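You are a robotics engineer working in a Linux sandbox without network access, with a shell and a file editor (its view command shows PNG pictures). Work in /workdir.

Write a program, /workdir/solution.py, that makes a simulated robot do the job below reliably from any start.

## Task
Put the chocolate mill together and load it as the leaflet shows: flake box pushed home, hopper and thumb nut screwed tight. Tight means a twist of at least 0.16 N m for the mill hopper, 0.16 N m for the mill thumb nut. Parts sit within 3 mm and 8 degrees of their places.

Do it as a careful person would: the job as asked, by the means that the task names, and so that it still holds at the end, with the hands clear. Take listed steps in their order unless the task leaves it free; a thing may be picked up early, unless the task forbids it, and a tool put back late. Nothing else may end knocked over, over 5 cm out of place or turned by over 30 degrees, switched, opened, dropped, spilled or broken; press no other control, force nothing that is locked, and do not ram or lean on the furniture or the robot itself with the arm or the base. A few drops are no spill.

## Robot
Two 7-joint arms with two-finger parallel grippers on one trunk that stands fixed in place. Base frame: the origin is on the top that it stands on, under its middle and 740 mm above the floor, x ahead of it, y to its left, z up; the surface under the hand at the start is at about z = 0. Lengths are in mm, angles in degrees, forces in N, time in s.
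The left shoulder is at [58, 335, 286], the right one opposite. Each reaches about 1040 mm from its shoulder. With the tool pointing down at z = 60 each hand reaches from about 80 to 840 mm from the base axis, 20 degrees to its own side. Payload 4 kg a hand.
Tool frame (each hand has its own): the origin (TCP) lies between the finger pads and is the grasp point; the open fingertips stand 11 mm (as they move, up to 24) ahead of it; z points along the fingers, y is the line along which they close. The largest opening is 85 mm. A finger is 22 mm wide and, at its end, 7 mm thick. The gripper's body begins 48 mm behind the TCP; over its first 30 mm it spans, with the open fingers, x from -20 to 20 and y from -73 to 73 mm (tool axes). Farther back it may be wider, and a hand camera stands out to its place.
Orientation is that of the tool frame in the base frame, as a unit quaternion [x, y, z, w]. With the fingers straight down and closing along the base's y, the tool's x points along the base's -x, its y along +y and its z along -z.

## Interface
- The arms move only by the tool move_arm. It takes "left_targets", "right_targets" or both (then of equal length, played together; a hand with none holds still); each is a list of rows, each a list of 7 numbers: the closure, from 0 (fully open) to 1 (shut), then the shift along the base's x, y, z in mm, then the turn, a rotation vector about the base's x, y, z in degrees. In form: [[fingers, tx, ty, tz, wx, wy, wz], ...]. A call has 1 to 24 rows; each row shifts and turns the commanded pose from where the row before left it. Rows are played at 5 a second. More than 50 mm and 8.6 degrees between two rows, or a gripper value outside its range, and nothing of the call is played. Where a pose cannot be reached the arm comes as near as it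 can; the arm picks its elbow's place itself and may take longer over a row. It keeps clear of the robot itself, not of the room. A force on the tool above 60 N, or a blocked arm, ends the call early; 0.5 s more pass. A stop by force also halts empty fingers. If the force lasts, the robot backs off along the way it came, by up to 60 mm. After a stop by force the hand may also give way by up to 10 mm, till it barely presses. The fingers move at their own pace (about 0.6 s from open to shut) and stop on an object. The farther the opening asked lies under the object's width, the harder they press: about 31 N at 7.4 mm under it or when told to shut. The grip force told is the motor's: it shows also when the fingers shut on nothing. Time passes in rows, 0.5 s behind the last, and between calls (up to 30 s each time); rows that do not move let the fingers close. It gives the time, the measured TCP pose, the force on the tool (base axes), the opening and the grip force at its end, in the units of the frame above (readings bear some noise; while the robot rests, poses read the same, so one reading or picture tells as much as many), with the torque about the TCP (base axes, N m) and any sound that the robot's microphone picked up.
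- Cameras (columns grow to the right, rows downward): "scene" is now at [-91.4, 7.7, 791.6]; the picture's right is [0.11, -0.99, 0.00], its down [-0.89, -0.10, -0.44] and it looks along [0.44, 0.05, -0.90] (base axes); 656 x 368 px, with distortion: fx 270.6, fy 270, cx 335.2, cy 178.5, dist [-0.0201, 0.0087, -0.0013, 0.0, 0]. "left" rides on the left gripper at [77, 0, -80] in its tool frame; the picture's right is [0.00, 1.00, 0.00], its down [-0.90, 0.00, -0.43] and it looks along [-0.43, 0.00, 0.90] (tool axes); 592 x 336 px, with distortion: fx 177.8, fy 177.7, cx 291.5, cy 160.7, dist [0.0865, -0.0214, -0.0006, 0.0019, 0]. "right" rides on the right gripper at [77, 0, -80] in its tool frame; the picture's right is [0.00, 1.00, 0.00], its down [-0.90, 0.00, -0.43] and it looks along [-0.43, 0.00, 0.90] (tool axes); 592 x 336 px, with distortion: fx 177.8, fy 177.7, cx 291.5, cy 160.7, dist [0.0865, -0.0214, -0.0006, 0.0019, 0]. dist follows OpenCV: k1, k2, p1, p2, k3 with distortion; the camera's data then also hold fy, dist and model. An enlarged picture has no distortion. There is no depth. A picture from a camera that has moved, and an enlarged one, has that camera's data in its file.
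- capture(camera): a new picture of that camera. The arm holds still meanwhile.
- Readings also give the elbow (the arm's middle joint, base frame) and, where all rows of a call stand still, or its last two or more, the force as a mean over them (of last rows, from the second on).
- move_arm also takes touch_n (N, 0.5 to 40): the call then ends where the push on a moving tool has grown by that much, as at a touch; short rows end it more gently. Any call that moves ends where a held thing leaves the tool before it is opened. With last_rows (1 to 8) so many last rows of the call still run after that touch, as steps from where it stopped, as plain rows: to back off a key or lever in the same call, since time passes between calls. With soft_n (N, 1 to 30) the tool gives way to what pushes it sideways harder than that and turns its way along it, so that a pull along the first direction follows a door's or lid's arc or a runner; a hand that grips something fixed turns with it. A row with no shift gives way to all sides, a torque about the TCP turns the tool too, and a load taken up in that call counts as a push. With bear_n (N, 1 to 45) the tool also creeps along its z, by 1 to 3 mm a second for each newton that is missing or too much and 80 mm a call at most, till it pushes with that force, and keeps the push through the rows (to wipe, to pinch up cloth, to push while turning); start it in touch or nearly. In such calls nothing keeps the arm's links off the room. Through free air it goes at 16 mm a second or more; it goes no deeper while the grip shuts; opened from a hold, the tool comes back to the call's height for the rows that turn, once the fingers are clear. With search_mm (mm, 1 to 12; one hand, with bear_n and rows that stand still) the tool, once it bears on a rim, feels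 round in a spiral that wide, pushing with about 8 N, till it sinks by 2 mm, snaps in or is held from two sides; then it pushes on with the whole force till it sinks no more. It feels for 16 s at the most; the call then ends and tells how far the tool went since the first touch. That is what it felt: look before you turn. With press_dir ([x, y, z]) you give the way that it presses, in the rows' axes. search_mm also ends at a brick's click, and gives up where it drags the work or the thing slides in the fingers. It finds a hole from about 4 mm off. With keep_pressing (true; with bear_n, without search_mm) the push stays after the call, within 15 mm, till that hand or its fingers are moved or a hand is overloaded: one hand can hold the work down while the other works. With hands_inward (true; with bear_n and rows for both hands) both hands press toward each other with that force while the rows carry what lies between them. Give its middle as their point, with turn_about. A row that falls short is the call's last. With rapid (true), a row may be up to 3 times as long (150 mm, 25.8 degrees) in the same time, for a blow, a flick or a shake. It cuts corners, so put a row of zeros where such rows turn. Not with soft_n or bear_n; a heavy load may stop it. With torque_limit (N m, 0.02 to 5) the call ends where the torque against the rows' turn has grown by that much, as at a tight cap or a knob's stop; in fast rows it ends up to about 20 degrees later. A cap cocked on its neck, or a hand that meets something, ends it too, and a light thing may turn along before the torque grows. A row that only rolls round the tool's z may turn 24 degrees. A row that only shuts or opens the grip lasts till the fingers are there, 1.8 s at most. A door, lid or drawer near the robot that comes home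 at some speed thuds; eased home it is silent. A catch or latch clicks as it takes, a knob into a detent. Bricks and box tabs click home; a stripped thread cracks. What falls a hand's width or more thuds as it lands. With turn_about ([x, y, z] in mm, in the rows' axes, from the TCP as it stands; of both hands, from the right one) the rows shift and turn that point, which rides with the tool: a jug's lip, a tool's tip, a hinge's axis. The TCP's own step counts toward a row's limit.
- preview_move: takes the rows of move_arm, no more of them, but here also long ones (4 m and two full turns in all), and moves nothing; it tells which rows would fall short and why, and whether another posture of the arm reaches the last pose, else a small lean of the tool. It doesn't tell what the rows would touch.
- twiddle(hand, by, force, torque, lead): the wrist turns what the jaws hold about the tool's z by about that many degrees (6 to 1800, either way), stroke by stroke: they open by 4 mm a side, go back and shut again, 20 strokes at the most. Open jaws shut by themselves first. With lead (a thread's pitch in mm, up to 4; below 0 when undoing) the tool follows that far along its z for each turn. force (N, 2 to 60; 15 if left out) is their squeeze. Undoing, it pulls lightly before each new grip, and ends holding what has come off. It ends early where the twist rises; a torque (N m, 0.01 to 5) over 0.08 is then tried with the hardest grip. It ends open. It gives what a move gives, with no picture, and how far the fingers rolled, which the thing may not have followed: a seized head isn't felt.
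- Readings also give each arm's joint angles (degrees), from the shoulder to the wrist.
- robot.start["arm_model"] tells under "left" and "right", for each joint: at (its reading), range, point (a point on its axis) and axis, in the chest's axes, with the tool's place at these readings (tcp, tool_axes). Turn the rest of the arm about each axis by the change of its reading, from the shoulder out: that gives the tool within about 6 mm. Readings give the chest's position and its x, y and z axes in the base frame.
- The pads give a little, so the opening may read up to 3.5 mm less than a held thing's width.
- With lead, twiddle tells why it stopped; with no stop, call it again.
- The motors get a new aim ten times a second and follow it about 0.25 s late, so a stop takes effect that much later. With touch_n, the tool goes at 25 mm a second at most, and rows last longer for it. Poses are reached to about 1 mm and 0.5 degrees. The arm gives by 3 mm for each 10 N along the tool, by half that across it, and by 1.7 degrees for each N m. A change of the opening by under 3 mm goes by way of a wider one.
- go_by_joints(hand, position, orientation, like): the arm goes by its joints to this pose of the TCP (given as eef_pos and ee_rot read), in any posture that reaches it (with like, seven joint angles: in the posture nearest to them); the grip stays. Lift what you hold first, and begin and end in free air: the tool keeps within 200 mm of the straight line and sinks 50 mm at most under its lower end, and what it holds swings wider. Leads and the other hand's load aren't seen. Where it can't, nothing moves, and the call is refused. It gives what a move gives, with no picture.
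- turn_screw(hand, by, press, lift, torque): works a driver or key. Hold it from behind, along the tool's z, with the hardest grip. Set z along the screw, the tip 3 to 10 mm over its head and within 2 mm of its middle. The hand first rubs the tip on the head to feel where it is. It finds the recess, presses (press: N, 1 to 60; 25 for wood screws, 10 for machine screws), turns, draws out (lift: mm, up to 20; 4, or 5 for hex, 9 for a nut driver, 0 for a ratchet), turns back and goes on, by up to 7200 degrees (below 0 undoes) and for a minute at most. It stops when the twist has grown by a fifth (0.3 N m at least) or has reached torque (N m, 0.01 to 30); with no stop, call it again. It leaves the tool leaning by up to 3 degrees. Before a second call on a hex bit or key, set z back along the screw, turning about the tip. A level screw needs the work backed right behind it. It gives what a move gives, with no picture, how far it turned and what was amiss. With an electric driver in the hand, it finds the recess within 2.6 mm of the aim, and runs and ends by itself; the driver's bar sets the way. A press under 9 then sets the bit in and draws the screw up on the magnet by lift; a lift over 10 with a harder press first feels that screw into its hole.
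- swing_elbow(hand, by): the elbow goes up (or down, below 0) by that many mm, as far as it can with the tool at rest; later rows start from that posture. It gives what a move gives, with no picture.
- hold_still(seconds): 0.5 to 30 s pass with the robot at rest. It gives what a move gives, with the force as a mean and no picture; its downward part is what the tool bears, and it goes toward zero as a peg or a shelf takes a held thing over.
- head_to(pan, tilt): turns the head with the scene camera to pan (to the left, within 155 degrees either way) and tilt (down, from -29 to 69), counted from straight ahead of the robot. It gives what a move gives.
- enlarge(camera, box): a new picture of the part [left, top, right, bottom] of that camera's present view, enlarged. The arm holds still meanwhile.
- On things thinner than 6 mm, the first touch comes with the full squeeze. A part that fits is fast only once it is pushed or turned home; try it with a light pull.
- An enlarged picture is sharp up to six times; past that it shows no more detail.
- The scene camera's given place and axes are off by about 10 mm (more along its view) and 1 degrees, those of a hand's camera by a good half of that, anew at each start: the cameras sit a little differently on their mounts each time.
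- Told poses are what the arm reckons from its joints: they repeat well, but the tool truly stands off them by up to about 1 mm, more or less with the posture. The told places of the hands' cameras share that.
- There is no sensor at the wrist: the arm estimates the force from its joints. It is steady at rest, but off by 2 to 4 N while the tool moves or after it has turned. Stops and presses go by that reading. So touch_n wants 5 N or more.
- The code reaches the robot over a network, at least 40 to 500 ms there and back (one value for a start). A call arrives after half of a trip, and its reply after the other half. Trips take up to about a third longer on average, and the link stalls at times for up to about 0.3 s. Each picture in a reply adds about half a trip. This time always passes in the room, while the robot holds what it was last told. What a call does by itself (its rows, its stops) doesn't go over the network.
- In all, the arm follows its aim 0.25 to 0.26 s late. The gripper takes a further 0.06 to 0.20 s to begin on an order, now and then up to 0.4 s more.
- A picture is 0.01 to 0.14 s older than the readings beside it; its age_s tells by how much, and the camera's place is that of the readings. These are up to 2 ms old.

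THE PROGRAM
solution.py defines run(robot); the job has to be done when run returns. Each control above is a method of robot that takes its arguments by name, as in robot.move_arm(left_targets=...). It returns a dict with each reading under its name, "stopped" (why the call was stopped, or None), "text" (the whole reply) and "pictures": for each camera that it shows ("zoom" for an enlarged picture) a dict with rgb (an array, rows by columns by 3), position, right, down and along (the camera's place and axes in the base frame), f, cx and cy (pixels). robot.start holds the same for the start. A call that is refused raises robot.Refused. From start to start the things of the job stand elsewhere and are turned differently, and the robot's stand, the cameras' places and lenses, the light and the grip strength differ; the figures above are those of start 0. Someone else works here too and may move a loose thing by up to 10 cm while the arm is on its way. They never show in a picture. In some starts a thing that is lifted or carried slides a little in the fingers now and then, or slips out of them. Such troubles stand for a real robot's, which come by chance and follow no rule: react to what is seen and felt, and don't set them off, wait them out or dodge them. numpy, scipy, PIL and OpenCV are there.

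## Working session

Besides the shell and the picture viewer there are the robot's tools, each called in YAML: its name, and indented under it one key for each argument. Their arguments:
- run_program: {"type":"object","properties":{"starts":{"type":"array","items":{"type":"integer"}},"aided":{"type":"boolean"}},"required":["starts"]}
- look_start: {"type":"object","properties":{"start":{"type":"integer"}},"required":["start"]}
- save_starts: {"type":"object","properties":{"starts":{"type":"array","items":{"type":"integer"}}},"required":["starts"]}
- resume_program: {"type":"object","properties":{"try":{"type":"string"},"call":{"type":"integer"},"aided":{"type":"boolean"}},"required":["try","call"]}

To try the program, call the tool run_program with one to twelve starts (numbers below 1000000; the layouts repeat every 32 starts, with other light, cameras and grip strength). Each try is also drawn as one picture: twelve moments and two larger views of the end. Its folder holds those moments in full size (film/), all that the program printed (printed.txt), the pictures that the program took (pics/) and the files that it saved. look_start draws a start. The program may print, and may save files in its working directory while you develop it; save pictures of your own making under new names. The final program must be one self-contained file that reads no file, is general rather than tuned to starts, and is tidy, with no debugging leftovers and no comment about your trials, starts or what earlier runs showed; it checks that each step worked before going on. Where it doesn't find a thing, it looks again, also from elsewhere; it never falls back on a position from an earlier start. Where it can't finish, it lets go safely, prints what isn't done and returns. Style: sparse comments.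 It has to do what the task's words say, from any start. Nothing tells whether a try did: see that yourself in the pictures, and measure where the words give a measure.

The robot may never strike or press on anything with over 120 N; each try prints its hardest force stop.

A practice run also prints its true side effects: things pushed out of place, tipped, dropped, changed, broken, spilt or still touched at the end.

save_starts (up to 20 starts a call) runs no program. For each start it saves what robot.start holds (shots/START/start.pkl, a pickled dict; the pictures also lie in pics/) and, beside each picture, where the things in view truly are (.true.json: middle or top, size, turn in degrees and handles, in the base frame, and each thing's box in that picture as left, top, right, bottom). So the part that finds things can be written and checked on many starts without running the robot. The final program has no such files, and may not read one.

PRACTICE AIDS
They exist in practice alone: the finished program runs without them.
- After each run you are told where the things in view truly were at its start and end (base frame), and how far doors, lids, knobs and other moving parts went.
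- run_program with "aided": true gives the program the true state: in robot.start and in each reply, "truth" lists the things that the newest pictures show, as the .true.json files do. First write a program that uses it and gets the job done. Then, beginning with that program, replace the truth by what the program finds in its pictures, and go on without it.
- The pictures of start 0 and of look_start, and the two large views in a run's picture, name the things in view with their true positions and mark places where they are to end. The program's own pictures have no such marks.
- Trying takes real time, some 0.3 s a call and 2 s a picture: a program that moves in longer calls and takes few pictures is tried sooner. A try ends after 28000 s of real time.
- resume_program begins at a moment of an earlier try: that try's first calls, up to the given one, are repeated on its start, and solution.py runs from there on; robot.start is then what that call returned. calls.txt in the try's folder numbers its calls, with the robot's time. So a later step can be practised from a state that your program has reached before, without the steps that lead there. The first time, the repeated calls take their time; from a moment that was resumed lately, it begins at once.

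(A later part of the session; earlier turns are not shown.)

```bash
cd /workdir && cat src/h_eyes.py
```

```text
# ---------------------------------------------------------------- looking

LIKELY, SEATED, SURE, CLEAR = 0.45, 0.52, 0.58, 0.8


class Eyes:
    """The three cameras, and what is known of how they sit on their mounts."""

    def __init__(self, robot, room):
        self.robot, self.room = robot, room
        self.lenses = dict(robot.start["pictures"])
        ahead = np.array([(x, y, 0.0) for x in range(0, 450, 8) for y in range(-400, 400, 8)])
        self.wood, self.head_error = wood_tone(self.lenses["scene"], ahead), np.eye(4)

    def behind_arms(self):
        balls = np.concatenate([arm.bulk() for arm in self.room.arms])

        def hidden(points, eye):
            spread = np.sqrt(np.maximum(1 - ((LINK_RADIUS + 4) / length(balls - eye)) ** 2, 0))
            return (np.float32(unit(points - eye)) @ np.float32(unit(balls - eye)).T > spread).any(-1)
        return hidden

    @staticmethod
    def behind_fingers(arm):
        shape, back = hand_model(round(arm.width))[0], inverse(arm.tool)

        def hidden(points, eye):
            points, eye = apply(back, points), apply(back, eye)
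            planes = np.array([19, 13, 10, 5, 0, -5, -10])
            shares = np.clip((planes - eye[0]) / np.minimum(points[..., :1] - eye[0], -1e-3), 0, 1)
            return shape.depth(eye + shares[..., None] * (points - eye)[..., None, :]).min(-1) < 1
        return hidden

    def view(self, picture, arm=None):
        if arm:
            return View(picture, arm.tool @ arm.mount, arm.wood, self.behind_fingers(arm))
        return View(picture, camera_frame(picture) @ self.head_error, self.wood, self.behind_arms())

    def turn_head(self, pan, tilt):
        self.robot.head_to(pan=float(pan), tilt=float(tilt))
        self.lenses["scene"] = self.robot.capture(camera="scene")["pictures"]["scene"]
        return self.view(self.lenses["scene"])

    def enlarged(self, middle, half, arm):
        camera = arm.side if arm else "scene"
        middle = np.clip(middle, half, np.shape(self.lenses[camera]["rgb"])[1::-1] - half)
        box = np.round(np.r_[middle - half, middle + half]).astype(int).tolist()
        return self.view(self.robot.enlarge(camera=camera, box=box)["pictures"]["zoom"], arm)

    def close_up(self, point, radius, arm=None):
        """An enlarged picture round a point, from a hand's camera or else the head's."""
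        wide = self.view(self.lenses[arm.side if arm else "scene"], arm)
        toward = unit(point - wide.frame[:3, 3])
        sideways = unit(np.cross(wide.frame[:3, 1], toward))
        spokes = np.array([sideways, np.cross(toward, sideways)])
        pixels = wide.project(point + radius * np.concatenate([spokes, -spokes]))
        half = wide.size * np.clip((np.ptp(pixels, axis=0) / wide.size).max(), 1 / 6, 0.9) / 2
        return self.enlarged((pixels.min(0) + pixels.max(0)) / 2, half, arm)

    def map_table(self):
        room, plan = self.room, Plan(self.view(self.lenses["scene"]))
        room.walls = plan.walls()
        room.leaflet = plan.leaflet(heading(room.walls[2][0]), room.wall_gap(plan.points))
        room.boards = plan.boards(room.on_table(plan.points, 100) & room.on_table(plan.points + 90 * room.walls[2][0]))

    def learn_wood(self, arm):
        """Takes the table's tone as this hand's camera shows it."""
        picture = self.robot.capture(camera=arm.side)["pictures"][arm.side]
        arm.wood = wood_tone(picture, self.room.table_spots(10, 40))

    def tiles(self, arm=None):
        """Enlarged pictures that between them cover what a camera sees of the table."""
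        wide = self.view(self.lenses[arm.side if arm else "scene"], arm)
        spots, views = self.room.table_spots(30, 60), []
        if arm:
            spots = spots[length(spots[:, :2] - arm.tool[:2, 3]) < 420]
        pixels = wide.project(spots[wide.covers(spots, 12)])
        half = wide.size * np.clip(wide.f / wide.frame[2, 3], 0.3, 0.6) / 2
        while len(pixels) > 2 and len(views) < 10:
            covered = (np.abs(pixels - pixels[:, None]) < 0.85 * half).all(-1)
            best = np.argmax(covered @ (1 / covered.sum(1) ** 2))
            views.append(self.enlarged(pixels[best], half, arm))
            pixels = pixels[~covered[best]]
        return views

    @staticmethod
    def pin_down(thing, view, near, reach, ground=4.0):
        """Searches for the thing as it usually lies, and on its other sides."""
        found = search(thing, view, near, reach, turnings(thing), ground)
        if found.quality < CLEAR and thing.rests:
            rests = [turn(Z * spin) @ rest for rest in thing.rests for spin in range(0, 360, 8)]
            fallen = search(thing, view, near, reach, rests, ground)
            if fallen.merit > 1.15 * max(found.merit, 0):
                found = fallen
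        note("pin", thing.name, P(found.frame), found.quality); keep("pin", thing, view, near=near, reach=reach, found=(found.frame, found.quality))  #D
        return found

    def is_vacant(self, thing, point):
        return all(other.shape.depth(apply(inverse(other.frame), point)) > 4
                   and length(other.middle - point) > 15 for other in self.room.besides(thing))

    def find(self, thing, views, arm=None):
        """Looks for the thing in wide pictures and makes sure in a close one."""
        shape, leads, tried = thing.shape, [], []
        spot = shape.skin[shape.paints == thing.paint].mean(0)
        reach = length(spot - shape.middle) + 0.5 * shape.radius
        upright = [turn(Z * spin) for spin in np.arange(0, thing.period or 1, 12 if thing.period == 360 else 45)]
        fallen = [turn(Z * spin) @ rest for rest in thing.rests for spin in range(0, 360, 20)]
        turns = upright if thing.last_seen is None else upright + fallen
        for view in views:
            points = (view.point_at(pixel, spot[2] + 4) for pixel in hints(thing, view))
            points = (p for p in points if self.room.on_table(p) and view.covers(p) and self.is_vacant(thing, p))
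            leads += [(search(thing, view, p, reach, turns, keep=1).quality, p) for p in itertools.islice(points, 4)]
        leads.sort(key=lambda lead: -lead[0])
        note("leads", thing.name, [(round(float(q), 2), p[:2].round().tolist()) for q, p in leads[:5]])  #D
        for _, point in leads:
            if len(tried) < 3 and all(length(point - other) > 25 for other in tried):
                tried.append(point)
                found = self.pin_down(thing, self.close_up(point, reach + shape.radius, arm), point, reach)
                if found.quality > SURE and self.is_vacant(thing, apply(found.frame, shape.middle)):
                    self.room.place(thing, found.frame)
                    return True
        return False

    def align_head(self, base):
        """Corrects the head camera's place by the base, which the hands have measured."""
        view = self.close_up(base.middle, base.shape.radius + 15)
        found = search(base, view, base.middle, 50, [pose(rotation=base.frame[:3, :3])], 0)
        frame = fit(base.shape, found.frame, view, (2, 1, 0.7, 0.5), (30, 30, 20, 1, 1, 2))
        note("align head", difference(base.frame, frame), found.quality); keep("head", base, view)  #D
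        if found.quality > LIKELY:
            self.head_error = self.head_error @ inverse(view.frame) @ base.frame @ inverse(frame) @ view.frame

    def look_at(self, arm, thing, margin):
        """A close picture of a thing, leaving out what the others hide."""
        return self.close_up(thing.middle, thing.shape.radius + margin, arm).past(self.room.besides(thing, 220))

    def inspect(self, arm, thing):
        """From well above: the thing's pose, and those of the things and boards beside it."""
        room, around = self.room, self.close_up(thing.middle, 130, arm)
        room.boards = [fit(BOARD, board, around, (4, 2.5, 1.5, 1), (6, 6, 0.3, 0.1, 0.1, 2))
                       if length(board[:3, 3] - thing.middle) < 200 else board for board in room.boards]
        for other in room.besides(thing, 130):
            if other.is_loose:
                found = search(other, around, other.middle, 15, [pose(rotation=other.frame[:3, :3])])
                other.frame = found.frame if found.quality > SURE else other.frame
        found = self.pin_down(thing, self.look_at(arm, thing, 20), thing.middle, 20, max(thing.foot, 0))
        if found.quality > SURE:
            thing.frame = found.frame
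            return
        thing.lose()
        if not self.find(thing, [around], arm):
            raise Setback("it is no longer where it was")

    def measure(self, arm, thing):
        """From near by: the exact pose of a thing that lies about where it is expected."""
        view, shape, start = self.look_at(arm, thing, 6), thing.shape, thing.frame
        for _ in range(2):
            frame = settle(shape, fit(shape, start, view, (2.5, 1.5, 1, 0.6), (8, 8, 5, 4, 4, 6)), view)
            note("measure", thing.name, P(frame), difference(thing.frame, frame), Sighting(shape, frame, view).quality); keep("measure", thing, view, found=frame)  #D
            if Sighting(shape, frame, view).quality > SURE:
                thing.frame = frame
                return
            start = self.pin_down(thing, view, thing.middle, 25, max(thing.foot, 0)).frame
        raise Setback("it is no longer where it was")

    def measure_base(self, arm, base):
        """The base's pose as this camera sees it, past all that is on it or in the hand."""
        view = self.look_at(arm, base, -15)
        frame = fit(base.shape, base.frame, view, (3, 2, 1.2, 0.7, 0.4), (8, 8, 1.5, 0.2, 0.2, 4), grounded(base.frame))
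        note("base", P(frame), difference(base.frame, frame), Sighting(base.shape, frame, view).edges); keep("base", base, view, found=frame)  #D
        if Sighting(base.shape, frame, view).edges > LIKELY:
            return self.room.place(base, frame)
        around = self.close_up(base.middle, 200, arm)
        for thing in self.room.things:
            if not thing.is_loose:
                thing.lose()
        if not self.find(base, [around], arm):
            raise Setback("the base is no longer where it was")

    def check_load(self, arm):
        """Sees how the part sits in the fingers; tells whether it could be made out."""
        part, give = arm.load, (6, 6, 6, 6, 6, 6)
        view = self.look_at(arm, part, 5)
        slides = [(0, 0, 0)] + list(itertools.product((0, -6, 6), (0, 6), (0, -15, 15, -30, 30)))
        best = None
        for ahead, down, tilt in slides:
            start = arm.tool @ shift(ahead, 0, down + 18) @ turn(Y * tilt) @ shift(0, 0, -18) @ arm.held
            found = Sighting(part.shape, fit(part.shape, start, view, (2.5, 1.5, 1, 0.6, 0.35, 0.25), give), view)
            best = best_of([best or found, found])
            if best.edges > SURE:
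                break
        note("load", part.name, difference(arm.held, inverse(arm.tool) @ best.frame), best.edges, (ahead, down, tilt)); keep("load", part, view, found=best.frame, tool=arm.tool)  #D
        if best.edges > LIKELY:
            arm.held, part.frame = inverse(arm.tool) @ best.frame, best.frame
        return best.edges > LIKELY
```

```bash
cd /workdir && cat src/i_job.py
```

```text
# ---------------------------------------------------------------- handling

HOVER, OVERVIEW, CARRY_FOOT, ABOVE_SPINDLE = 50, 150, 75, SPINDLE_TIP + 12
PLAY, RELEASE, STEEPEST = 13, 9, 78


def facing(point, way):
    """The tool pointing down at a point, its camera toward that heading."""
    return pose(point) @ turn(Z * way) @ DOWN


def backed(tool, distance):
    return tool @ shift(0, 0, -distance)


def lean(tool):
    return angle_between(tool[:3, 2], -Z)


def awkwardness(arm, tool):
    return (posture(arm.shoulder, tool)[6] / 90) ** 2 + lean(tool) / 15 + length(tool[:3, 3] - arm.shoulder) / 120


class Worker:
    """Finds things, picks them up and puts them down."""

    def __init__(self, robot):
        readings = dict(robot.start)
        self.arms = [Arm(robot, side, readings) for side in ("left", "right")]
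        self.base, self.parts = make_base(), make_parts()
        self.room = Room(self.arms, [self.base, *self.parts])
        self.eyes = Eyes(robot, self.room)
        # The arm and grip now in use, and those that have had a setback with the present part.
        self.using, self.failed = [], []

    def get_ready(self):
        room, eyes, base = self.room, self.eyes, self.base
        eyes.map_table()
        for arm in self.arms:
            arm.rest = room.resting_posture(arm)
        self.park_arms()
        wide = eyes.turn_head(0.4 * heading(room.table_spots(40, 60).mean(0)), 64)
        eyes.map_table()
        note("walls", [round(w[1]) for w in room.walls], [b[:2, 3] for b in room.boards])  #D
        for arm in self.arms:
            eyes.learn_wood(arm)
        if not eyes.find(base, [wide]):
            self.look_for([base])
        for arm in self.arms:
            self.calibrate(arm)
            room.park(arm)
        eyes.align_head(base)
        eyes.map_table()

    def park_arms(self):
        for arm in sorted(self.arms, key=lambda arm: -abs(arm.tool[1, 3])):
            self.room.park(arm)

    def bring(self, arm, tool, onward=()):
        self.room.park(self.room.other(arm))
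        self.room.travel(arm, tool, onward)

    def bring_to_any(self, choices):
        """Takes a hand to the first of these poses that it can get to; gives its arm, or None."""
        room = self.room
        clear = (choice for choice in choices if room.hand_gap(choice[1], 85) > 12 and room.reaches(choice[0], choice[1:]))
        for arm, tool in itertools.islice(clear, 5):
            try:
                arm.opening = arm.opening if arm.load else 85.0
                self.bring(arm, tool)
                return arm
            except NoWay:
                continue
        return None

    def calibrate(self, arm):
        """Finds how the camera sits on the hand, by looking at the base from three sides."""
        base, sightings = self.base, []
        outward = heading(base.frame[:3, 3] - arm.shoulder)
        for roll, back, height in ((0, 90, 280), (-80, 0, 200), (80, 0, 200), (40, 30, 240), (-40, 30, 240)):
            ways = sorted(range(-150, 151, 10), key=lambda way: abs(way - roll))
            self.bring_to_any((arm, facing(apply(base.frame, Z * height), outward + way) @ shift(-back * side, 0, 0))
                              for side in (1, -1, 0) for way in ways)
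            view = self.eyes.close_up(apply(base.frame, (0, -22, 45)), 125, arm)
            frame = search(base, view, base.middle, 45, [pose(rotation=base.frame[:3, :3])], 0).frame
            frame = fit(base.shape, frame, view, (3, 2, 1.5, 1, 0.6, 0.4), (30, 30, 30, 3, 3, 5))
            note("calib", arm.side, P(frame), Sighting(base.shape, frame, view).quality); keep("calib", base, view, found=frame, tool=arm.tool, side=arm.side)  #D
            if Sighting(base.shape, frame, view).edges > SURE:
                base.frame = grounded(frame)
                sightings.append((arm.tool, view, frame))
            if len(sightings) == 3:
                frame, mount, miss = reconcile(base.shape, sightings, arm.mount)
                note("mount", arm.side, difference(MOUNT, mount), P(frame), miss)  #D
                if miss < 1:
                    base.frame, arm.mount = frame, mount
                    return
                del sightings[0]
        base.lose()
        raise Setback(f"the {arm.side} camera can't make out the base")

    def look_for(self, things):
        """Looks where they were last seen, then from afar, then from close above each part of the table."""
        def all_found(views, arm):
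            missing = sorted((thing for thing in things if thing.frame is None), key=lambda thing: -thing.shape.radius)
            return all([self.eyes.find(thing, views, arm) for thing in missing])

        def found_at(spot):
            arm = self.bring_to_any(self.vantages(spot))
            return arm and all_found([self.eyes.close_up(spot, 160, arm)], arm)

        if any(found_at(thing.last_seen * (1, 1, 0)) for thing in things if thing.last_seen is not None):
            return
        self.park_arms()
        if any(all_found(self.eyes.tiles(arm), arm) for arm in (None, *self.arms)):
            return
        if not any(found_at(spot) for spot in self.eyes.places_to_search()):
            raise Setback("not found: " + ", ".join(thing.name for thing in things if thing.frame is None))

    def vantages(self, spot):
        """Arms and poses from which a hand's camera looks down on a spot, the handiest first."""
        choices = [(awkwardness(arm, tool) + abs(aside) / 40, arm, tool)
                   for way in range(0, 360, 30) for aside in (0, -110, 110, -220, 220) for height in (230, 300)
                   for tool in [facing(spot + Z * height, way) @ shift(-55, aside, 0)] for arm in self.arms]
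        return [choice[1:] for choice in sorted(choices, key=lambda choice: choice[0])]

    def plan_grip(self, part, frame, grips, placing, arms):
        """The handiest arm and grip with which the part can be both taken from that pose and placed."""
        room, choices = self.room, []
        for grip in grips:
            tool = frame @ grip.frame
            gap = room.hand_gap(tool, grip.width, ignore=[part]) if lean(tool) < STEEPEST else 0
            for back in (0, 20, HOVER):
                if gap > 1.5:
                    gap = min(gap, room.hand_gap(backed(tool, back), grip.width + PLAY, ignore=[part]))
            for arm in arms if gap > 1.5 else ():
                cost = (awkwardness(arm, tool) + max(0, 15 - gap) / 2 + grip.drawback
                        + 3 * self.failed.count(grip) + self.failed.count(arm))
                choices.append((cost, arm, grip, tool))
        for _, arm, grip, tool in sorted(choices, key=lambda choice: choice[0]):
            if (room.reaches(arm, [tool, backed(tool, HOVER)]) and grip.suits(part.shape)
                    and placing(arm, part, inverse(grip.frame), grip.width)):
                return arm, grip
        return None, None

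    def placings(self, arm, part, held, width, ways):
        """Of these ways for the part, those that the arm can follow and let go at the end; the handiest first."""
        room, grip = self.room, inverse(held)
        for way in sorted(ways, key=lambda way: awkwardness(arm, way[-1] @ grip)):
            tools = [frame @ grip for frame in way]
            away = backed(tools[-1], HOVER)
            states = [(tools[-1], width + RELEASE), (away, width + RELEASE)] + [(tool, width) for tool in tools]
            if (lean(away) < STEEPEST and room.reaches(arm, [*tools, away])
                    and all(room.hand_gap(*state, ignore=[part]) > 0 for state in states)):
                yield way

    def look_over(self, arm, part, tool):
        """Inspects the part from above, with the hand turned about as in that pose."""
        tools = (nudged(pose(part.middle, tool[:3, :3]), 0, Z * roll) @ shift(aside, 0, -back)
                 for roll in (0, -45, 45, -90, 90) for back in (OVERVIEW, 100, 220) for aside in (0, -50, -100))
        if self.bring_to_any((arm, tool) for tool in tools):
            self.eyes.inspect(arm, part)

    def take(self, part, grips, placing):
        """Picks the part up so that it can be placed; gives the arm, or None if no grip allows both."""
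        arm, grip = self.plan_grip(part, part.frame, grips, placing, self.arms)
        if not arm:
            return None
        self.using = [arm]
        self.look_over(arm, part, part.frame @ grip.frame)
        for _ in range(4):
            grip = self.plan_grip(part, part.frame, grips, placing, [arm])[1]
            if not grip:
                break
            tool, self.using = part.frame @ grip.frame, [arm, grip]
            note("GRIP", part.name, arm.side, grip.width, grip.drawback, P(tool))  #D
            arm.opening = min(85, grip.width + 40)
            self.bring(arm, backed(tool, HOVER), [tool])
            self.eyes.measure(arm, part)
            if close(tool, part.frame @ grip.frame, 2.5, 3.5):
                self.grasp(arm, part, grip)
                self.lift(arm, part)
                return arm
        raise Setback("it lies otherwise than it seemed")

    def grasp(self, arm, part, grip):
        tool, arm.opening = part.frame @ grip.frame, grip.width + PLAY
        arm.go(backed(tool, HOVER - 12), 5)
        if arm.feel(tool) > 2.5:
            arm.go(backed(tool, HOVER), 10)
            raise Setback("the fingers met something on their way")
        arm.home_in(tool)
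        arm.set_opening(0)
        if not -5 < arm.width - grip.width < 2.5:
            self.let_go(arm, grip.width + PLAY)
            raise Setback("the fingers missed it")

    def lift(self, arm, part):
        tool = arm.tool
        arm.load, arm.held = part, inverse(tool) @ part.frame
        rise = max((ABOVE_SPINDLE if self.is_on_spindle(part) else CARRY_FOOT) - part.foot, 25)
        lifts = (nudged(tool, Z * rise * share) for share in (1, 0.7, 0.4))
        arm.go(next((lift for lift in lifts if self.room.reaches(arm, [lift])), backed(tool, HOVER)), 15)

    def is_on_spindle(self, part):
        return length(apply(inverse(self.base.frame), part.frame[:3, 3])[:2]) < 22

    @staticmethod
    def let_go(arm, opening=0):
        arm.load = None
        arm.set_opening(max(opening, arm.width + RELEASE))
        arm.go(backed(arm.tool, HOVER), 15)

    def free_spots(self, part):
        """A few flat spots with room round them, well within reach and near the part."""
        room, radius = self.room, part.shape.radius
        spots = room.table_spots(20, 110)
        ring = np.array([apply(turn(Z * way), X * (radius + 10)) for way in range(0, 360, 20)])
        heights = room.ground(spots[:, None] + ring)
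        spots = (spots + Z * heights[:, :1])[np.ptp(heights, axis=1) == 0]
        gap = np.min([thing.shape.depth(apply(inverse(thing.frame), spots + Z * 5)) for thing in room.besides(part)]
                     + [room.fixture_gap(spots) - 30], 0) - radius
        spans = np.array([length(spots[:, :2] - arm.shoulder[:2]) for arm in self.arms])
        cost = (np.maximum(70 - gap, 0) / 10 + np.maximum(330 - spans.min(0), 0) / 30
                + np.maximum(spans.max(0) - 600, 0) / 60 + length(spots - part.middle) / 150)
        chosen = []
        for spot in spots[gap > 15][np.argsort(cost[gap > 15])]:
            if len(chosen) < 6 and all(length(spot - other) > 90 for other in chosen):
                chosen.append(spot)
        return chosen

    def setting_down(self, part, rest, afterwards=None):
        """A placing that leaves the part, turned like rest, on a free spot from which it can be placed afterwards."""
        centred = rest @ pose(-part.shape.middle)
        standing = pose(-Z * apply(centred, part.shape.skin)[:, 2].min()) @ centred
        spots = self.free_spots(part)

        @functools.cache
        def is_useful(number, spin):
            frame = pose(spots[number]) @ turn(Z * spin) @ standing
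            return not afterwards or self.plan_grip(part, frame, part.grips, afterwards, self.arms)[0]

        def placing(arm, _, held, width):
            for number, spot in enumerate(spots if lean(standing @ inverse(held)) < STEEPEST else ()):
                frames = [pose(spot) @ turn(Z * spin) @ standing for spin in range(0, 360, 30)]
                for way in self.placings(arm, part, held, width, [[nudged(f, Z * CARRY_FOOT), f] for f in frames]):
                    if is_useful(number, round(heading(way[-1][:3, 0])) % (part.period or 1)):
                        return way
            return None
        return placing

    def put_down(self, arm, placing):
        part = arm.load
        way = placing(arm, part, arm.held, arm.width)
        if not way:
            raise Setback("there is no room to put it down")
        self.bring(arm, way[0] @ inverse(arm.held), [way[-1] @ inverse(arm.held)])
        planned = way[-1] @ inverse(arm.held)
        self.eyes.check_load(arm)
        seen = way[-1] @ inverse(arm.held)
        tool = seen if self.room.reaches(arm, [seen]) and self.room.hand_gap(seen, arm.width, ignore=[part]) > 0 else planned
        if arm.feel(nudged(tool, Z * 10)) < 2:
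            arm.feel(nudged(tool, -Z), 2)
        self.let_go(arm)

    def put_away(self, arm):
        """Puts down what the hand holds, on whichever side it can."""
        part = arm.load
        placings = [self.setting_down(part, rest) for rest in (np.eye(4), *part.rests, pose(rotation=part.frame[:3, :3]))]
        self.put_down(arm, lambda *hold: next(filter(None, (placing(*hold) for placing in placings)), None))

    def rearrange(self, part, afterwards):
        """Stands the part upright where it is easier to take; if it is upside down, by way of its side."""
        for rest, then in [(np.eye(4), afterwards)] + [(rest, None) for rest in part.rests]:
            placing = self.setting_down(part, rest, then)
            arm = self.take(part, part.spare_grips, placing)
            if arm:
                return self.put_down(arm, placing)
        raise Setback("no hand can get at it")
```

```bash
cd /workdir && cat src/j_fit.py; cat tools/dev.py tools/build.py tools/show.sh tools/win.sh tools/lib.py tools/ed.py
```

```text
# ---------------------------------------------------------------- the job

# Twists in N m: where running a thread down ends, what counts as tight, and what tightening aims for.
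SNUG, TIGHT, FIRM = 0.22, 0.28, 0.45
ATTEMPTS = 16


class Fitter(Worker):
    """Fits each part to the base."""

    def __init__(self, robot):
        super().__init__(robot)
        self.box, self.crank, self.tight = self.parts[0], self.parts[-2], []

    def mounting(self, arm, part, held, width):
        """The placing that brings a part to its seat."""
        if part is self.box:
            steps = [shift(0, -90, DECK + 45), shift(0, -90, DECK + 0.7), shift(0, -part.slack, 0.7) @ part.seat]
        else:
            steps = [shift(0, 0, ABOVE_SPINDLE), shift(0, 0, part.slack) @ part.seat]
        ways = [[self.base.frame @ step @ turn(Z * spin) for step in steps] for spin in range(0, 360, part.period or 15)]
        return next(self.placings(arm, part, held, width, ways), None)

    def line_up(self, arm):
        """Holds the part before its seat, as the hand's camera sees both; gives the tool's poses from there on."""
        part, base = arm.load, self.base
        for _ in range(4):
            way = self.mounting(arm, part, arm.held, arm.width)
            if not way:
                break
            steps, tools = [inverse(base.frame) @ frame for frame in way], [frame @ inverse(arm.held) for frame in way]
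            self.bring(arm, tools[0], tools[1:])
            if not self.eyes.check_load(arm):
                break
            self.eyes.measure_base(arm, base)
            tools = [base.frame @ step @ inverse(arm.held) for step in steps]
            note("LINE UP", part.name, difference(arm.tool, tools[0]))  #D
            if close(arm.tool, tools[0], 4, 4):
                return tools
        raise Setback("it sits badly in the fingers")

    def off_seat(self, part):
        """The part's place, counted from its seat along the base's axes."""
        return apply(inverse(self.base.frame), part.frame[:3, 3]) - part.seat[:3, 3]

    def thread_on(self, arm):
        """Lowers the part over the spindle, till it rests or the hand can't follow."""
        part = arm.load
        above, end = self.line_up(arm)
        part.seat = pose(part.seat[:3, 3]) @ turn(Z * heading((inverse(self.base.frame) @ end @ arm.held)[:3, 0]))
        arm.go(nudged(above, Z * -7), 5)
        arm.home_in(nudged(above, Z * -7))
        for searches in range(3):
            arm.feel(nudged(end, Z * (0 if part.slack else -2)), 3)
            note("LOWERED", part.name, self.off_seat(part) - Z * part.slack)  #D
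            if self.off_seat(part)[2] < part.slack + part.thread + 2.5:
                return
            height = arm.tool[2, 3]
            if searches < 2:
                arm.play([np.zeros(6)] * 2, bear_n=8, search_mm=3)
            if arm.tool[2, 3] > height - 2:
                break
            end = nudged(arm.tool, Z * (end[2, 3] - arm.tool[2, 3]))
        arm.feel(above)
        raise Setback("it caught on its way down")

    def screw_tight(self, arm, part):
        """Runs the part in the fingers down its thread, nips it up and lets go."""
        start, opening, arm.load = arm.tool, arm.width + RELEASE, None
        for _ in range(int(part.thread / part.lead / 2) + 2):
            reply = arm.call("twiddle", hand=arm.side, by=900, force=25, torque=SNUG, lead=part.lead)
            if "torque asked" in reply["text"]:
                break
        arm.opening = opening
        arm.go(pose(arm.tool[:3, 3], start[:3, :3]), 5)
        arm.set_opening(0)
        twists = [arm.twist]
        while len(twists) < 25 and twists[-1] - twists[0] < FIRM:
            arm.play([np.r_[0, 0, 0, Z * -1.5], np.zeros(6)])
            twists.append(arm.twist)
        arm.set_opening(opening)
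        note("TWIST", part.name, np.array(twists) - arm.twist)  #D
        if max(twists) - max(twists[0], arm.twist) > TIGHT:
            self.tight.append(part)
        arm.go(backed(arm.tool, HOVER), 15)

    def screw_again(self, part):
        """Takes hold of a part that is already on its thread."""
        arm, grip = self.plan_grip(part, part.frame, part.grips, self.mounting, self.arms)
        if not arm:
            raise Setback("no hand can get at it")
        self.using = [arm, grip]
        self.bring(arm, backed(part.frame @ grip.frame, HOVER), [part.frame @ grip.frame])
        self.grasp(arm, part, grip)
        self.screw_tight(arm, part)
        self.check_seat(arm, part)

    def slide_in(self, arm):
        above, before, inside = self.line_up(arm)
        if arm.feel(before) < 3:
            arm.home_in(before)
            if arm.feel(inside, 3) < 10:
                return
            arm.go(before, 10)
        arm.go(above, 10)
        raise Setback("it caught on its way in")

    def plan_push(self, start, end, pushed):
        """An arm and its poses to push with shut fingers between two points of the base's frame, or None."""
        room, choices = self.room, []
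        for way, forward, sideways in itertools.product(range(0, 360, 30), (0, -15, 20), (0, 20, -20, 40, -40)):
            hand = turn(Y * sideways) @ turn(X * forward) @ facing((0, 0, 0), way)
            hand = hand @ shift(*-np.sign(hand[1, :2].round(1)) * (11, 7.5), 7 - fingertip(0))
            tools = [self.base.frame @ pose(point) @ hand for point in (start + (0, -8, 45), start - Y * 8, end)]
            choices += [(awkwardness(arm, tools[1]) + 2 * (way % 90 > 0) + 2 * (arm not in self.using)
                         + 2 * self.failed.count(arm), arm, tools) for arm in self.arms]
        for _, arm, tools in sorted(choices, key=lambda choice: choice[0]):
            if room.reaches(arm, tools) and all(room.hand_gap(tool, 0, ignore=[pushed] * (tool is tools[-1])) > 3
                                                for tool in tools):
                return arm, tools
        return None

    def plan_knob_push(self, placed):
        knob = (0, BOX_KNOB_END, BOX_KNOB_HEIGHT)
        return self.plan_push(apply(placed, knob), apply(self.box.seat, knob), self.box)

    def push(self, plan, force):
        if not plan:
            raise Setback("no hand can get there to push")
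        arm, (above, before, end) = plan
        inward, arm.opening, self.using = self.base.frame[:3, 1], 0, [arm]
        self.bring(arm, above, [before, end])
        if arm.feel(before) < 3:
            if not arm.go(nudged(end, inward * -6), 5, touch_n=force):
                arm.go(nudged(end, inward * 5), 1.5, touch_n=force)
            arm.go(nudged(arm.tool, inward * -8), 10)
        arm.go(nudged(arm.tool, Z * 45), 15)
        return arm

    def make_room(self):
        """Eases the base back a little if its drawer faces the robot too closely for a hand."""
        box, base = self.box, self.base
        if self.plan_knob_push(shift(0, -box.slack, 0) @ box.seat) and any(
                self.mounting(arm, box, inverse(grip.frame), grip.width)
                for grip in box.grips if grip.drawback < 4 for arm in self.arms):
            return
        lintel, rear = np.array([0, HOUSING_FRONT, HOUSING_TOP - 10.0]), base.shape.skin[base.shape.skin[:, 1] > 20]
        for distance in (38, 22):
            goal = base.frame @ shift(0, distance + 5, 0)
            if self.room.thing_gap(apply(goal, rear), [base]) > 3:
                arm = self.push(self.plan_push(lintel, lintel + Y * distance, base), 30)
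                base.frame = base.frame @ shift(0, distance, 0)
                return self.eyes.measure_base(self.look_down(arm, base) or arm, base)

    def look_down(self, arm, part, roll=0):
        """Takes a hand above the base, to where its camera sees the part's seat; gives its arm."""
        base = self.base
        if part is self.box:
            way, rolls = heading(-base.frame[:3, 1]), (0, 45, -45, 90, -90)
            points = [(0, -50, 200), (0, -100, 200), (0, -20, 200), (70, -90, 240), (-70, -90, 240)]
        else:
            way, rolls = heading(arm.tool[:3, 0]), (0, 45, -45, 90, -90, 180)
            points = [(0, 0, SPINDLE_TIP + 65)]
        return self.bring_to_any((hand, facing(apply(base.frame, point), way + roll + more))
                                 for hand in (arm, self.room.other(arm)) for point in points for more in rolls
                                 if part is not self.box or point[1] - 77 * np.cos(np.radians(roll + more)) < -85)

    def check_seat(self, arm, part):
        """Looks whether the part is on its seat, or has stuck on its way there."""
        base, shape = self.base, part.shape
        outward, travel = (-Y, 70) if part is self.box else (Z, SPINDLE_TIP - part.seat[2, 3])
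        starts = [pose(outward * distance) @ part.seat @ turn(Y * droop) for distance in np.arange(0, travel + 4, 4)
                  for droop in ((0, 3, 6, 9) if part is self.crank else (0,))]
        give = (*1 + 2 * abs(outward), *[3 if part is self.crank else 1] * 2, 8)
        for roll in (0, 60):
            arm = self.look_down(arm, part, roll) or arm
            self.eyes.measure_base(arm, base)
            part.frame = base.frame @ part.seat
            view = self.eyes.look_at(arm, part, 15)
            best = max((Sighting(shape, fit(shape, base.frame @ start, view, (2, 1.2, 0.7, 0.4), give), view)
                        for start in starts), key=lambda sighting: sighting.edges)
            note("SEAT", part.name, difference(part.seat, inverse(base.frame) @ best.frame), best.edges); keep("seat", part, view, found=best.frame, others={t.name: t.frame for t in self.room.besides(part, 220)})  #D
            part.frame = best.frame if best.edges > SEATED else None
            if part.frame is not None:
                part.fitted = bool(length(self.off_seat(part)) < 2.5 and (not part.thread or part in self.tight))
                return
        raise Setback("it is not on its seat")

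    def push_home(self):
        arm = self.push(self.plan_knob_push(inverse(self.base.frame) @ self.box.frame), TOUCH)
        self.box.frame = self.base.frame @ self.box.seat
        self.check_seat(arm, self.box)

    def fit_part(self, arm, part):
        if part is self.box:
            self.slide_in(arm)
            self.let_go(arm)
            return self.push_home()
        self.thread_on(arm)
        if part.thread:
            self.screw_tight(arm, part)
        else:
            self.let_go(arm)
        part.frame = self.base.frame @ part.seat
        self.check_seat(arm, part)

    def find_again(self, part):
        """What has got lost over the base may have fallen into its place."""
        if part.last_seen is not None and length((part.last_seen - self.base.middle)[:2]) < 90:
            with contextlib.suppress(Setback):
                return self.check_seat(min(self.arms, key=lambda arm: arm.tool[2, 3]), part)
        self.look_for([part])

    def advance(self, part):
        """Takes the next step that the part needs."""
        holder = next((arm for arm in self.arms if arm.load), None)
        if self.base.frame is None:
            self.look_for([self.base])
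        elif holder and self.failed.count(self.using[-1]) < 3 and self.mounting(holder, part, holder.held, holder.width):
            self.fit_part(holder, part)
        elif holder:
            self.put_away(holder)
        elif part.frame is None:
            self.find_again(part)
        elif part is self.box and (np.abs(self.off_seat(part)) < (4, 75, 4)).all():
            self.push_home()
        elif part.thread and (np.abs(self.off_seat(part)) < (2.5, 2.5, part.thread - 1)).all():
            self.screw_again(part)
        elif arm := self.take(part, part.grips, self.mounting):
            self.fit_part(arm, part)
        else:
            self.rearrange(part, self.mounting)

    def attempt(self, name, step, *arguments):
        """Runs a step, and tells whether it went without a setback."""
        try:
            step(*arguments)
            return True
        except Setback as setback:
            print(f"{name}: {setback}")
            note("SETBACK", name, setback)  #D
            self.failed += self.using
            self.room.elbow_play = 30
            return False

    def install(self, part):
        self.using, self.failed, self.room.elbow_play = [], [], 15
        for _ in range(ATTEMPTS):
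            if not part.fitted:
                self.attempt(part.name, self.advance, part)
        return part.fitted

    def assemble(self):
        if not any(self.attempt("getting ready", self.get_ready) for _ in range(3)):
            return
        self.attempt("survey", self.look_for, self.parts)
        self.attempt("base", self.make_room)
        for part in self.parts:
            if not self.install(part):
                return

    def stand_back(self):
        for arm in self.arms:
            if arm.load:
                self.attempt(arm.load.name, self.put_away, arm)
        self.attempt("standing back", self.park_arms)


def run(robot):
    fitter = Fitter(robot)
    fitter.assemble()
    fitter.stand_back()
    missing = [part.name for part in fitter.parts if not part.fitted]
    print("Not fitted: " + ", ".join(missing) if missing else "The mill is assembled and loaded.")
import pickle as _pk, time as _time, traceback as _tb
_out=[]; _log=[]; _state={'clock':0,'truth':{}}
np.set_printoptions(precision=2,suppress=True,linewidth=200)
def note(*a): _out.append(f"{_state['clock']:6.1f} "+' '.join(f'{v:.2f}' if isinstance(v,float) else str(v) for v in a))
def P(T): return 'None' if T is None else f"{T[:3,3]} yaw {heading(T[:3,0]):.1f} tilt {angle_between(T[:3,2],Z):.1f}"
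def keep(tag,thing,view,**k):
    _log.append(dict(kind='keep',tag=tag,name=thing.name,frame=thing.frame,cam=view.frame,wood=view.wood,pic=_state['pic'],call=_state['call'],**k))
class Rec:
    def __init__(s,r): s.r=r; s.start=r.start; s.Refused=r.Refused; s.n=0; _log.append(dict(kind='start',reply=r.start))
    def __getattr__(s,name):
        def f(**k):
            s.n+=1; t=_time.time()
            try: r=getattr(s.r,name)(**k)
            except s.Refused as e: note('   #',s.n,name,'REFUSED',e); _log.append(dict(kind='refused',name=name,args=k,text=str(e))); raise
            _state['clock']=r.get('clock',_state['clock']); _state['call']=s.n
            if r.get('pictures'): _state['pic']=len(_log)
            _log.append(dict(kind='call',n=s.n,name=name,args=k,reply=r,real=_time.time()-t))
            h=k.get('hand') or ('left' if 'left_targets' in k else 'right' if 'right_targets' in k else None)
            if h:
                ex=[l[:110] for l in r['text'].split('\n') if not l.startswith(('clock','left_','right_','chest','head','left joints','right joints','truth'))]
                o={a:b for a,b in k.items() if a not in('left_targets','right_targets','hand','position','orientation','like')}
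                note('   #',s.n,name[:4],h[0],len(k.get(h+'_targets',[])),o or '',r[h+'_eef_pos'],'F',r[h+'_wrist_force'],'Mz',r[h+'_moment'][2],'w',r[h+'_grip_width'],r[h+'_grasp_force'],'J',np.round(r[h+'_joint angles']).astype(int).tolist(),ex or '')
            return r
        return f
_run=run
def run(robot):
    t=_time.time(); c=_time.process_time()
    try: _run(Rec(robot))
    except Exception: note(_tb.format_exc()); print(_tb.format_exc()[-700:])
    finally:
        print('real',round(_time.time()-t),'cpu',round(_time.process_time()-c),'began',_time.strftime('%H:%M:%S',_time.gmtime(t)))
        open('out.txt','w').write('\n'.join(_out)+'\n'); _pk.dump(_log,open('log.pkl','wb'))
import sys,glob,re
src=''.join(open(f).read() for f in sorted(glob.glob('/workdir/src/*.py')))
if len(sys.argv)==1: src=''.join(l for l in src.splitlines(True) if not l.rstrip().endswith('#D'))
open('/workdir/solution.py','w').write((src+'\n\n'+''.join(open(f).read() for f in sys.argv[1:])).rstrip()+'\n')
#!/bin/bash
# show.sh RUN PATTERN : notes of all starts of a run
for d in /workdir/runs/$1*; do echo "== $(basename $d)"; grep -E "$2" $d/out.txt | sed 's/ J \[[^]]*\]//; s/  */ /g; s/stopped in row \([0-9]*\) ([a-z ]*): /stop \1 /; s/the force on the tool changed.*/touch/' | cut -c1-${3:-150}; done
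#!/bin/bash
# win.sh RUN T0 T1 [width] [J]
awk -v a=$2 -v b=$3 '$1>=a && $1<=b' /workdir/runs/$1/out.txt | ( [ -n "$5" ] && cat || sed 's/ J \[[^]]*\]//' ) | sed "s/  */ /g; s/stopped in row \([0-9]*\) ([a-z ]*): /stop \1 /; s/the force on the tool changed.*/touch/; s/{'touch_n': 7}/T/; s/ move / /; s/chocolate //; s/grating //; s/press //" | cut -c1-${4:-150}
import pickle,sys,glob,json,time,os
sys.path.insert(0,'/workdir/tools')
from mont import *
for _f in sorted(glob.glob('/workdir/src/*.py')): exec(compile(open(_f).read(),_f,'exec'))
np.set_printoptions(precision=2,suppress=True,linewidth=170)
def draw(view,items,k=1,col=(0,255,255),d0=0.4):
    im=cv2.resize(view.rgb,None,fx=k,fy=k,interpolation=cv2.INTER_CUBIC)
    for sh,T in items:
        p,d=sh.edges(apply(inverse(T),view.frame[:3,3]))
        ok=view.covers(apply(T,p)); p,d=p[ok],d[ok]
        a=(view.project(apply(T,p-d0*d))+0.5)*k-0.5;b=(view.project(apply(T,p+d0*d))+0.5)*k-0.5
        for u,v in zip(a,b): cv2.line(im,tuple((u*16).astype(int).tolist()),tuple((v*16).astype(int).tolist()),col,1,cv2.LINE_AA,4)
    return Image.fromarray(im)
def shot(s):
    st=pickle.load(open(f'/workdir/shots/{s}/start.pkl','rb')); d={}
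    for f in glob.glob(f'/workdir/shots/{s}/pics/*.true.json'):
        for t in json.load(open(f))['things']: d[t['name']]=t
    return st,d
TRUE={'base':'chocolate mill base','flake box':'mill flake box','grating disc':'grating disc','hopper':'mill hopper','chocolate wheel':'white chocolate wheel','press plate':'mill press plate','crank':'mill crank','thumb nut':'mill thumb nut'}
def true_frame(th,t): return pose(t['centre'])@turn(Z*t['yaw'])@pose(-th.shape.middle)
class Fake:
    class Refused(Exception): pass
    def __init__(s,st): s.start=st
def world(st):
    r=Fake(st); rd=dict(st); arms=[Arm(r,h,rd) for h in('left','right')]; room=Room(arms,[make_base(),*make_parts()]); return room,Eyes(r,room)
QUIET=False
def note(*a):
    if not QUIET: print(*(f'{v:.2f}' if isinstance(v,float) else v for v in a))
def P(T): return 'None' if T is None else f"{T[:3,3]} yaw {heading(T[:3,0]):.1f} tilt {angle_between(T[:3,2],Z):.1f}"
def keep(*a,**k): pass
def load(run):
    return pickle.load(open(glob.glob(f'/workdir/runs/*{run}/log.pkl')[0],'rb'))
def truth_at(L,i=None,first=False):
    d={}
    for l in L[:None if i is None else i+1]:
        for t in (l.get('reply') or {}).get('truth') or []:
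            if not first or t['name'] not in d: d[t['name']]=t
    return d
def kept(L,tag=None,name=None):
    """yields (entry, view with occlusion, thing)"""
    w=Worker(Fake(L[0]['reply'])); th={t.name:t for t in w.room.things}
    for e in L:
        if e['kind']=='call': w.arms[0].readings.update(e['reply'])
        if e['kind']=='keep' and tag in (None,e['tag']) and name in (None,e['name']):
            c=L[e['pic']]; cam=c['args']['camera']; arm={'left':w.arms[0],'right':w.arms[1]}.get(cam)
            if arm: arm.wood=e['wood']
            v=w.eyes.view(list(c['reply']['pictures'].values())[0],arm); v.frame=e['cam']; e['camera']=cam
            yield e,v,th[e['name']]
def label(im,text):
    ImageDraw.Draw(im).text((3,3),text,fill=(255,0,0),font_size=14); return im
def crop(v,sh,F,size=330,items=None,margin=1.0):
    m=apply(F,sh.middle); k=size/(2*margin*sh.radius*v.scale(m)); im=draw(v,[(sh,F)] if items is None else items,k); c=v.project(m)*k
    return im.crop((int(c[0]-size/2),int(c[1]-size/2),int(c[0]+size/2),int(c[1]+size/2)))
def sub(f,a,b,n=1):
    f='/workdir/src/'+f if '/' not in f else f
    s=open(f).read(); assert a in s,(f,a); open(f,'w').write(s.replace(a,b) if n==0 else s.replace(a,b,n))
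def cut(f,a,b,new):
    f='/workdir/src/'+f if '/' not in f else f
    s=open(f).read(); i=s.index(a); j=len(s) if b is None else s.index(b,i+1); open(f,'w').write(s[:i]+new+s[j:])
```

```bash
cd /workdir; tools/show.sh 013 'TWIST' 200
```

```text
== 013_start0
 282.3 TWIST hopper [0.08 0.35 0.36 0.34 0.28 0.76]
 657.1 TWIST thumb nut [-0.03 0.08 -0.06 0.06 0.3 0.35 0.4 0.41 0.36 0.29 0.25 0.26 0.13 0.29 0.33 0.16 0.2 0.14 0.02 -0.04 -0.14 -0.19 -0.05 -0.1 0.03]
== 013_start1
 295.3 TWIST hopper [-0.01 0.45]
== 013_start10
 207.2 TWIST hopper [ 0.02 0.08 0.06 0.02 0.1 0.14 0.11 0.19 0.16 0.14 0.13 0.13 0.03 0.02 0. -0.01 0. -0.02 -0.05 -0.03 0. -0.03 -0.05 -0.02 0.04]
== 013_start2
 229.9 TWIST hopper [0.13 0.35 0.26 0.28 0.35 0.79]
 668.0 TWIST thumb nut [0.12 0.31 0.3 0.3 0.28 0.67]
== 013_start5
 299.0 TWIST hopper [0.1 0.27 0.32 0.42 0.37 0.87]
 728.1 TWIST thumb nut [-0.11 0.13 0.25 0.27 0.22 0.24 0.48]
== 013_start7
 460.6 TWIST hopper [-0.23 -0.05 0. 0.09 0.14 0.29]
```

```bash
cd /workdir && tools/show.sh 013_start10 'SETBACK|GRIP|SEAT|LOWERED|TWIST|twid' 220; ls runs/013_start10 runs/013_start10/film
```

```text
== 013_start10
 62.8 GRIP flake box right 57 -1.10 [252.24 297.67 31.47] yaw -6.2 tilt 178.6
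 103.2 SEAT flake box [-0.31 0.13 0.08 0.12 -0.03 -0.29] 0.79
 113.0 GRIP grating disc left 17.80 -0.60 [270.06 595.58 39.1 ] yaw 45.0 tilt 179.7
 133.7 LOWERED grating disc [0.25 0.14 0.98]
 137.6 SEAT grating disc [ 0.04 -0.64 -0.73 -0.07 -0. 0.01] 0.86
 143.4 GRIP hopper left 59 -0.20 [207.65 467.73 46.25] yaw 45.0 tilt 164.7
 152.6 SETBACK hopper the left arm finds no clear way
 167.7 LOWERED hopper [0.12 0.61 4.86]
 180.3 # 99 twid l 0 {'by': 900, 'force': 25, 'torque': 0.22, 'lead': 2.5} [225.5, 151.9, 107.5] F [0.9, -0.7, -1.0] Mz 0.15 w 73.30 0.10 ['fingers rolled: 2.0', 'strokes: 2', 'stopped: the twist at the wrist rose to the
 207.2 TWIST hopper [ 0.02 0.08 0.06 0.02 0.1 0.14 0.11 0.19 0.16 0.14 0.13 0.13 0.03 0.02 0. -0.01 0. -0.02 -0.05 -0.03 0. -0.03 -0.05 -0.02 0.04]
 209.6 SEAT hopper [ 0.34 -0.25 5.03 -0.07 0.09 0.01] 0.88
 212.7 GRIP hopper left 59 -0.80 [225.09 150.76 121.74] yaw -61.0 tilt 162.5
 215.1 GRIP hopper left 59 -0.80 [224.25 152.42 120.48] yaw -44.9 tilt 180.0
 226.7 SETBACK hopper the base is no longer where it was
runs/013_start10:
calls.txt
film
film.png
log.pkl
out.txt
pics
printed.txt
solution.py

runs/013_start10/film:
00_0s.png
01_12s.png
02_35s.png
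03_55s.png
04_74s.png
05_95s.png
06_110s.png
07_132s.png
08_159s.png
09_191s.png
10_226s.png
11_250s.png
```

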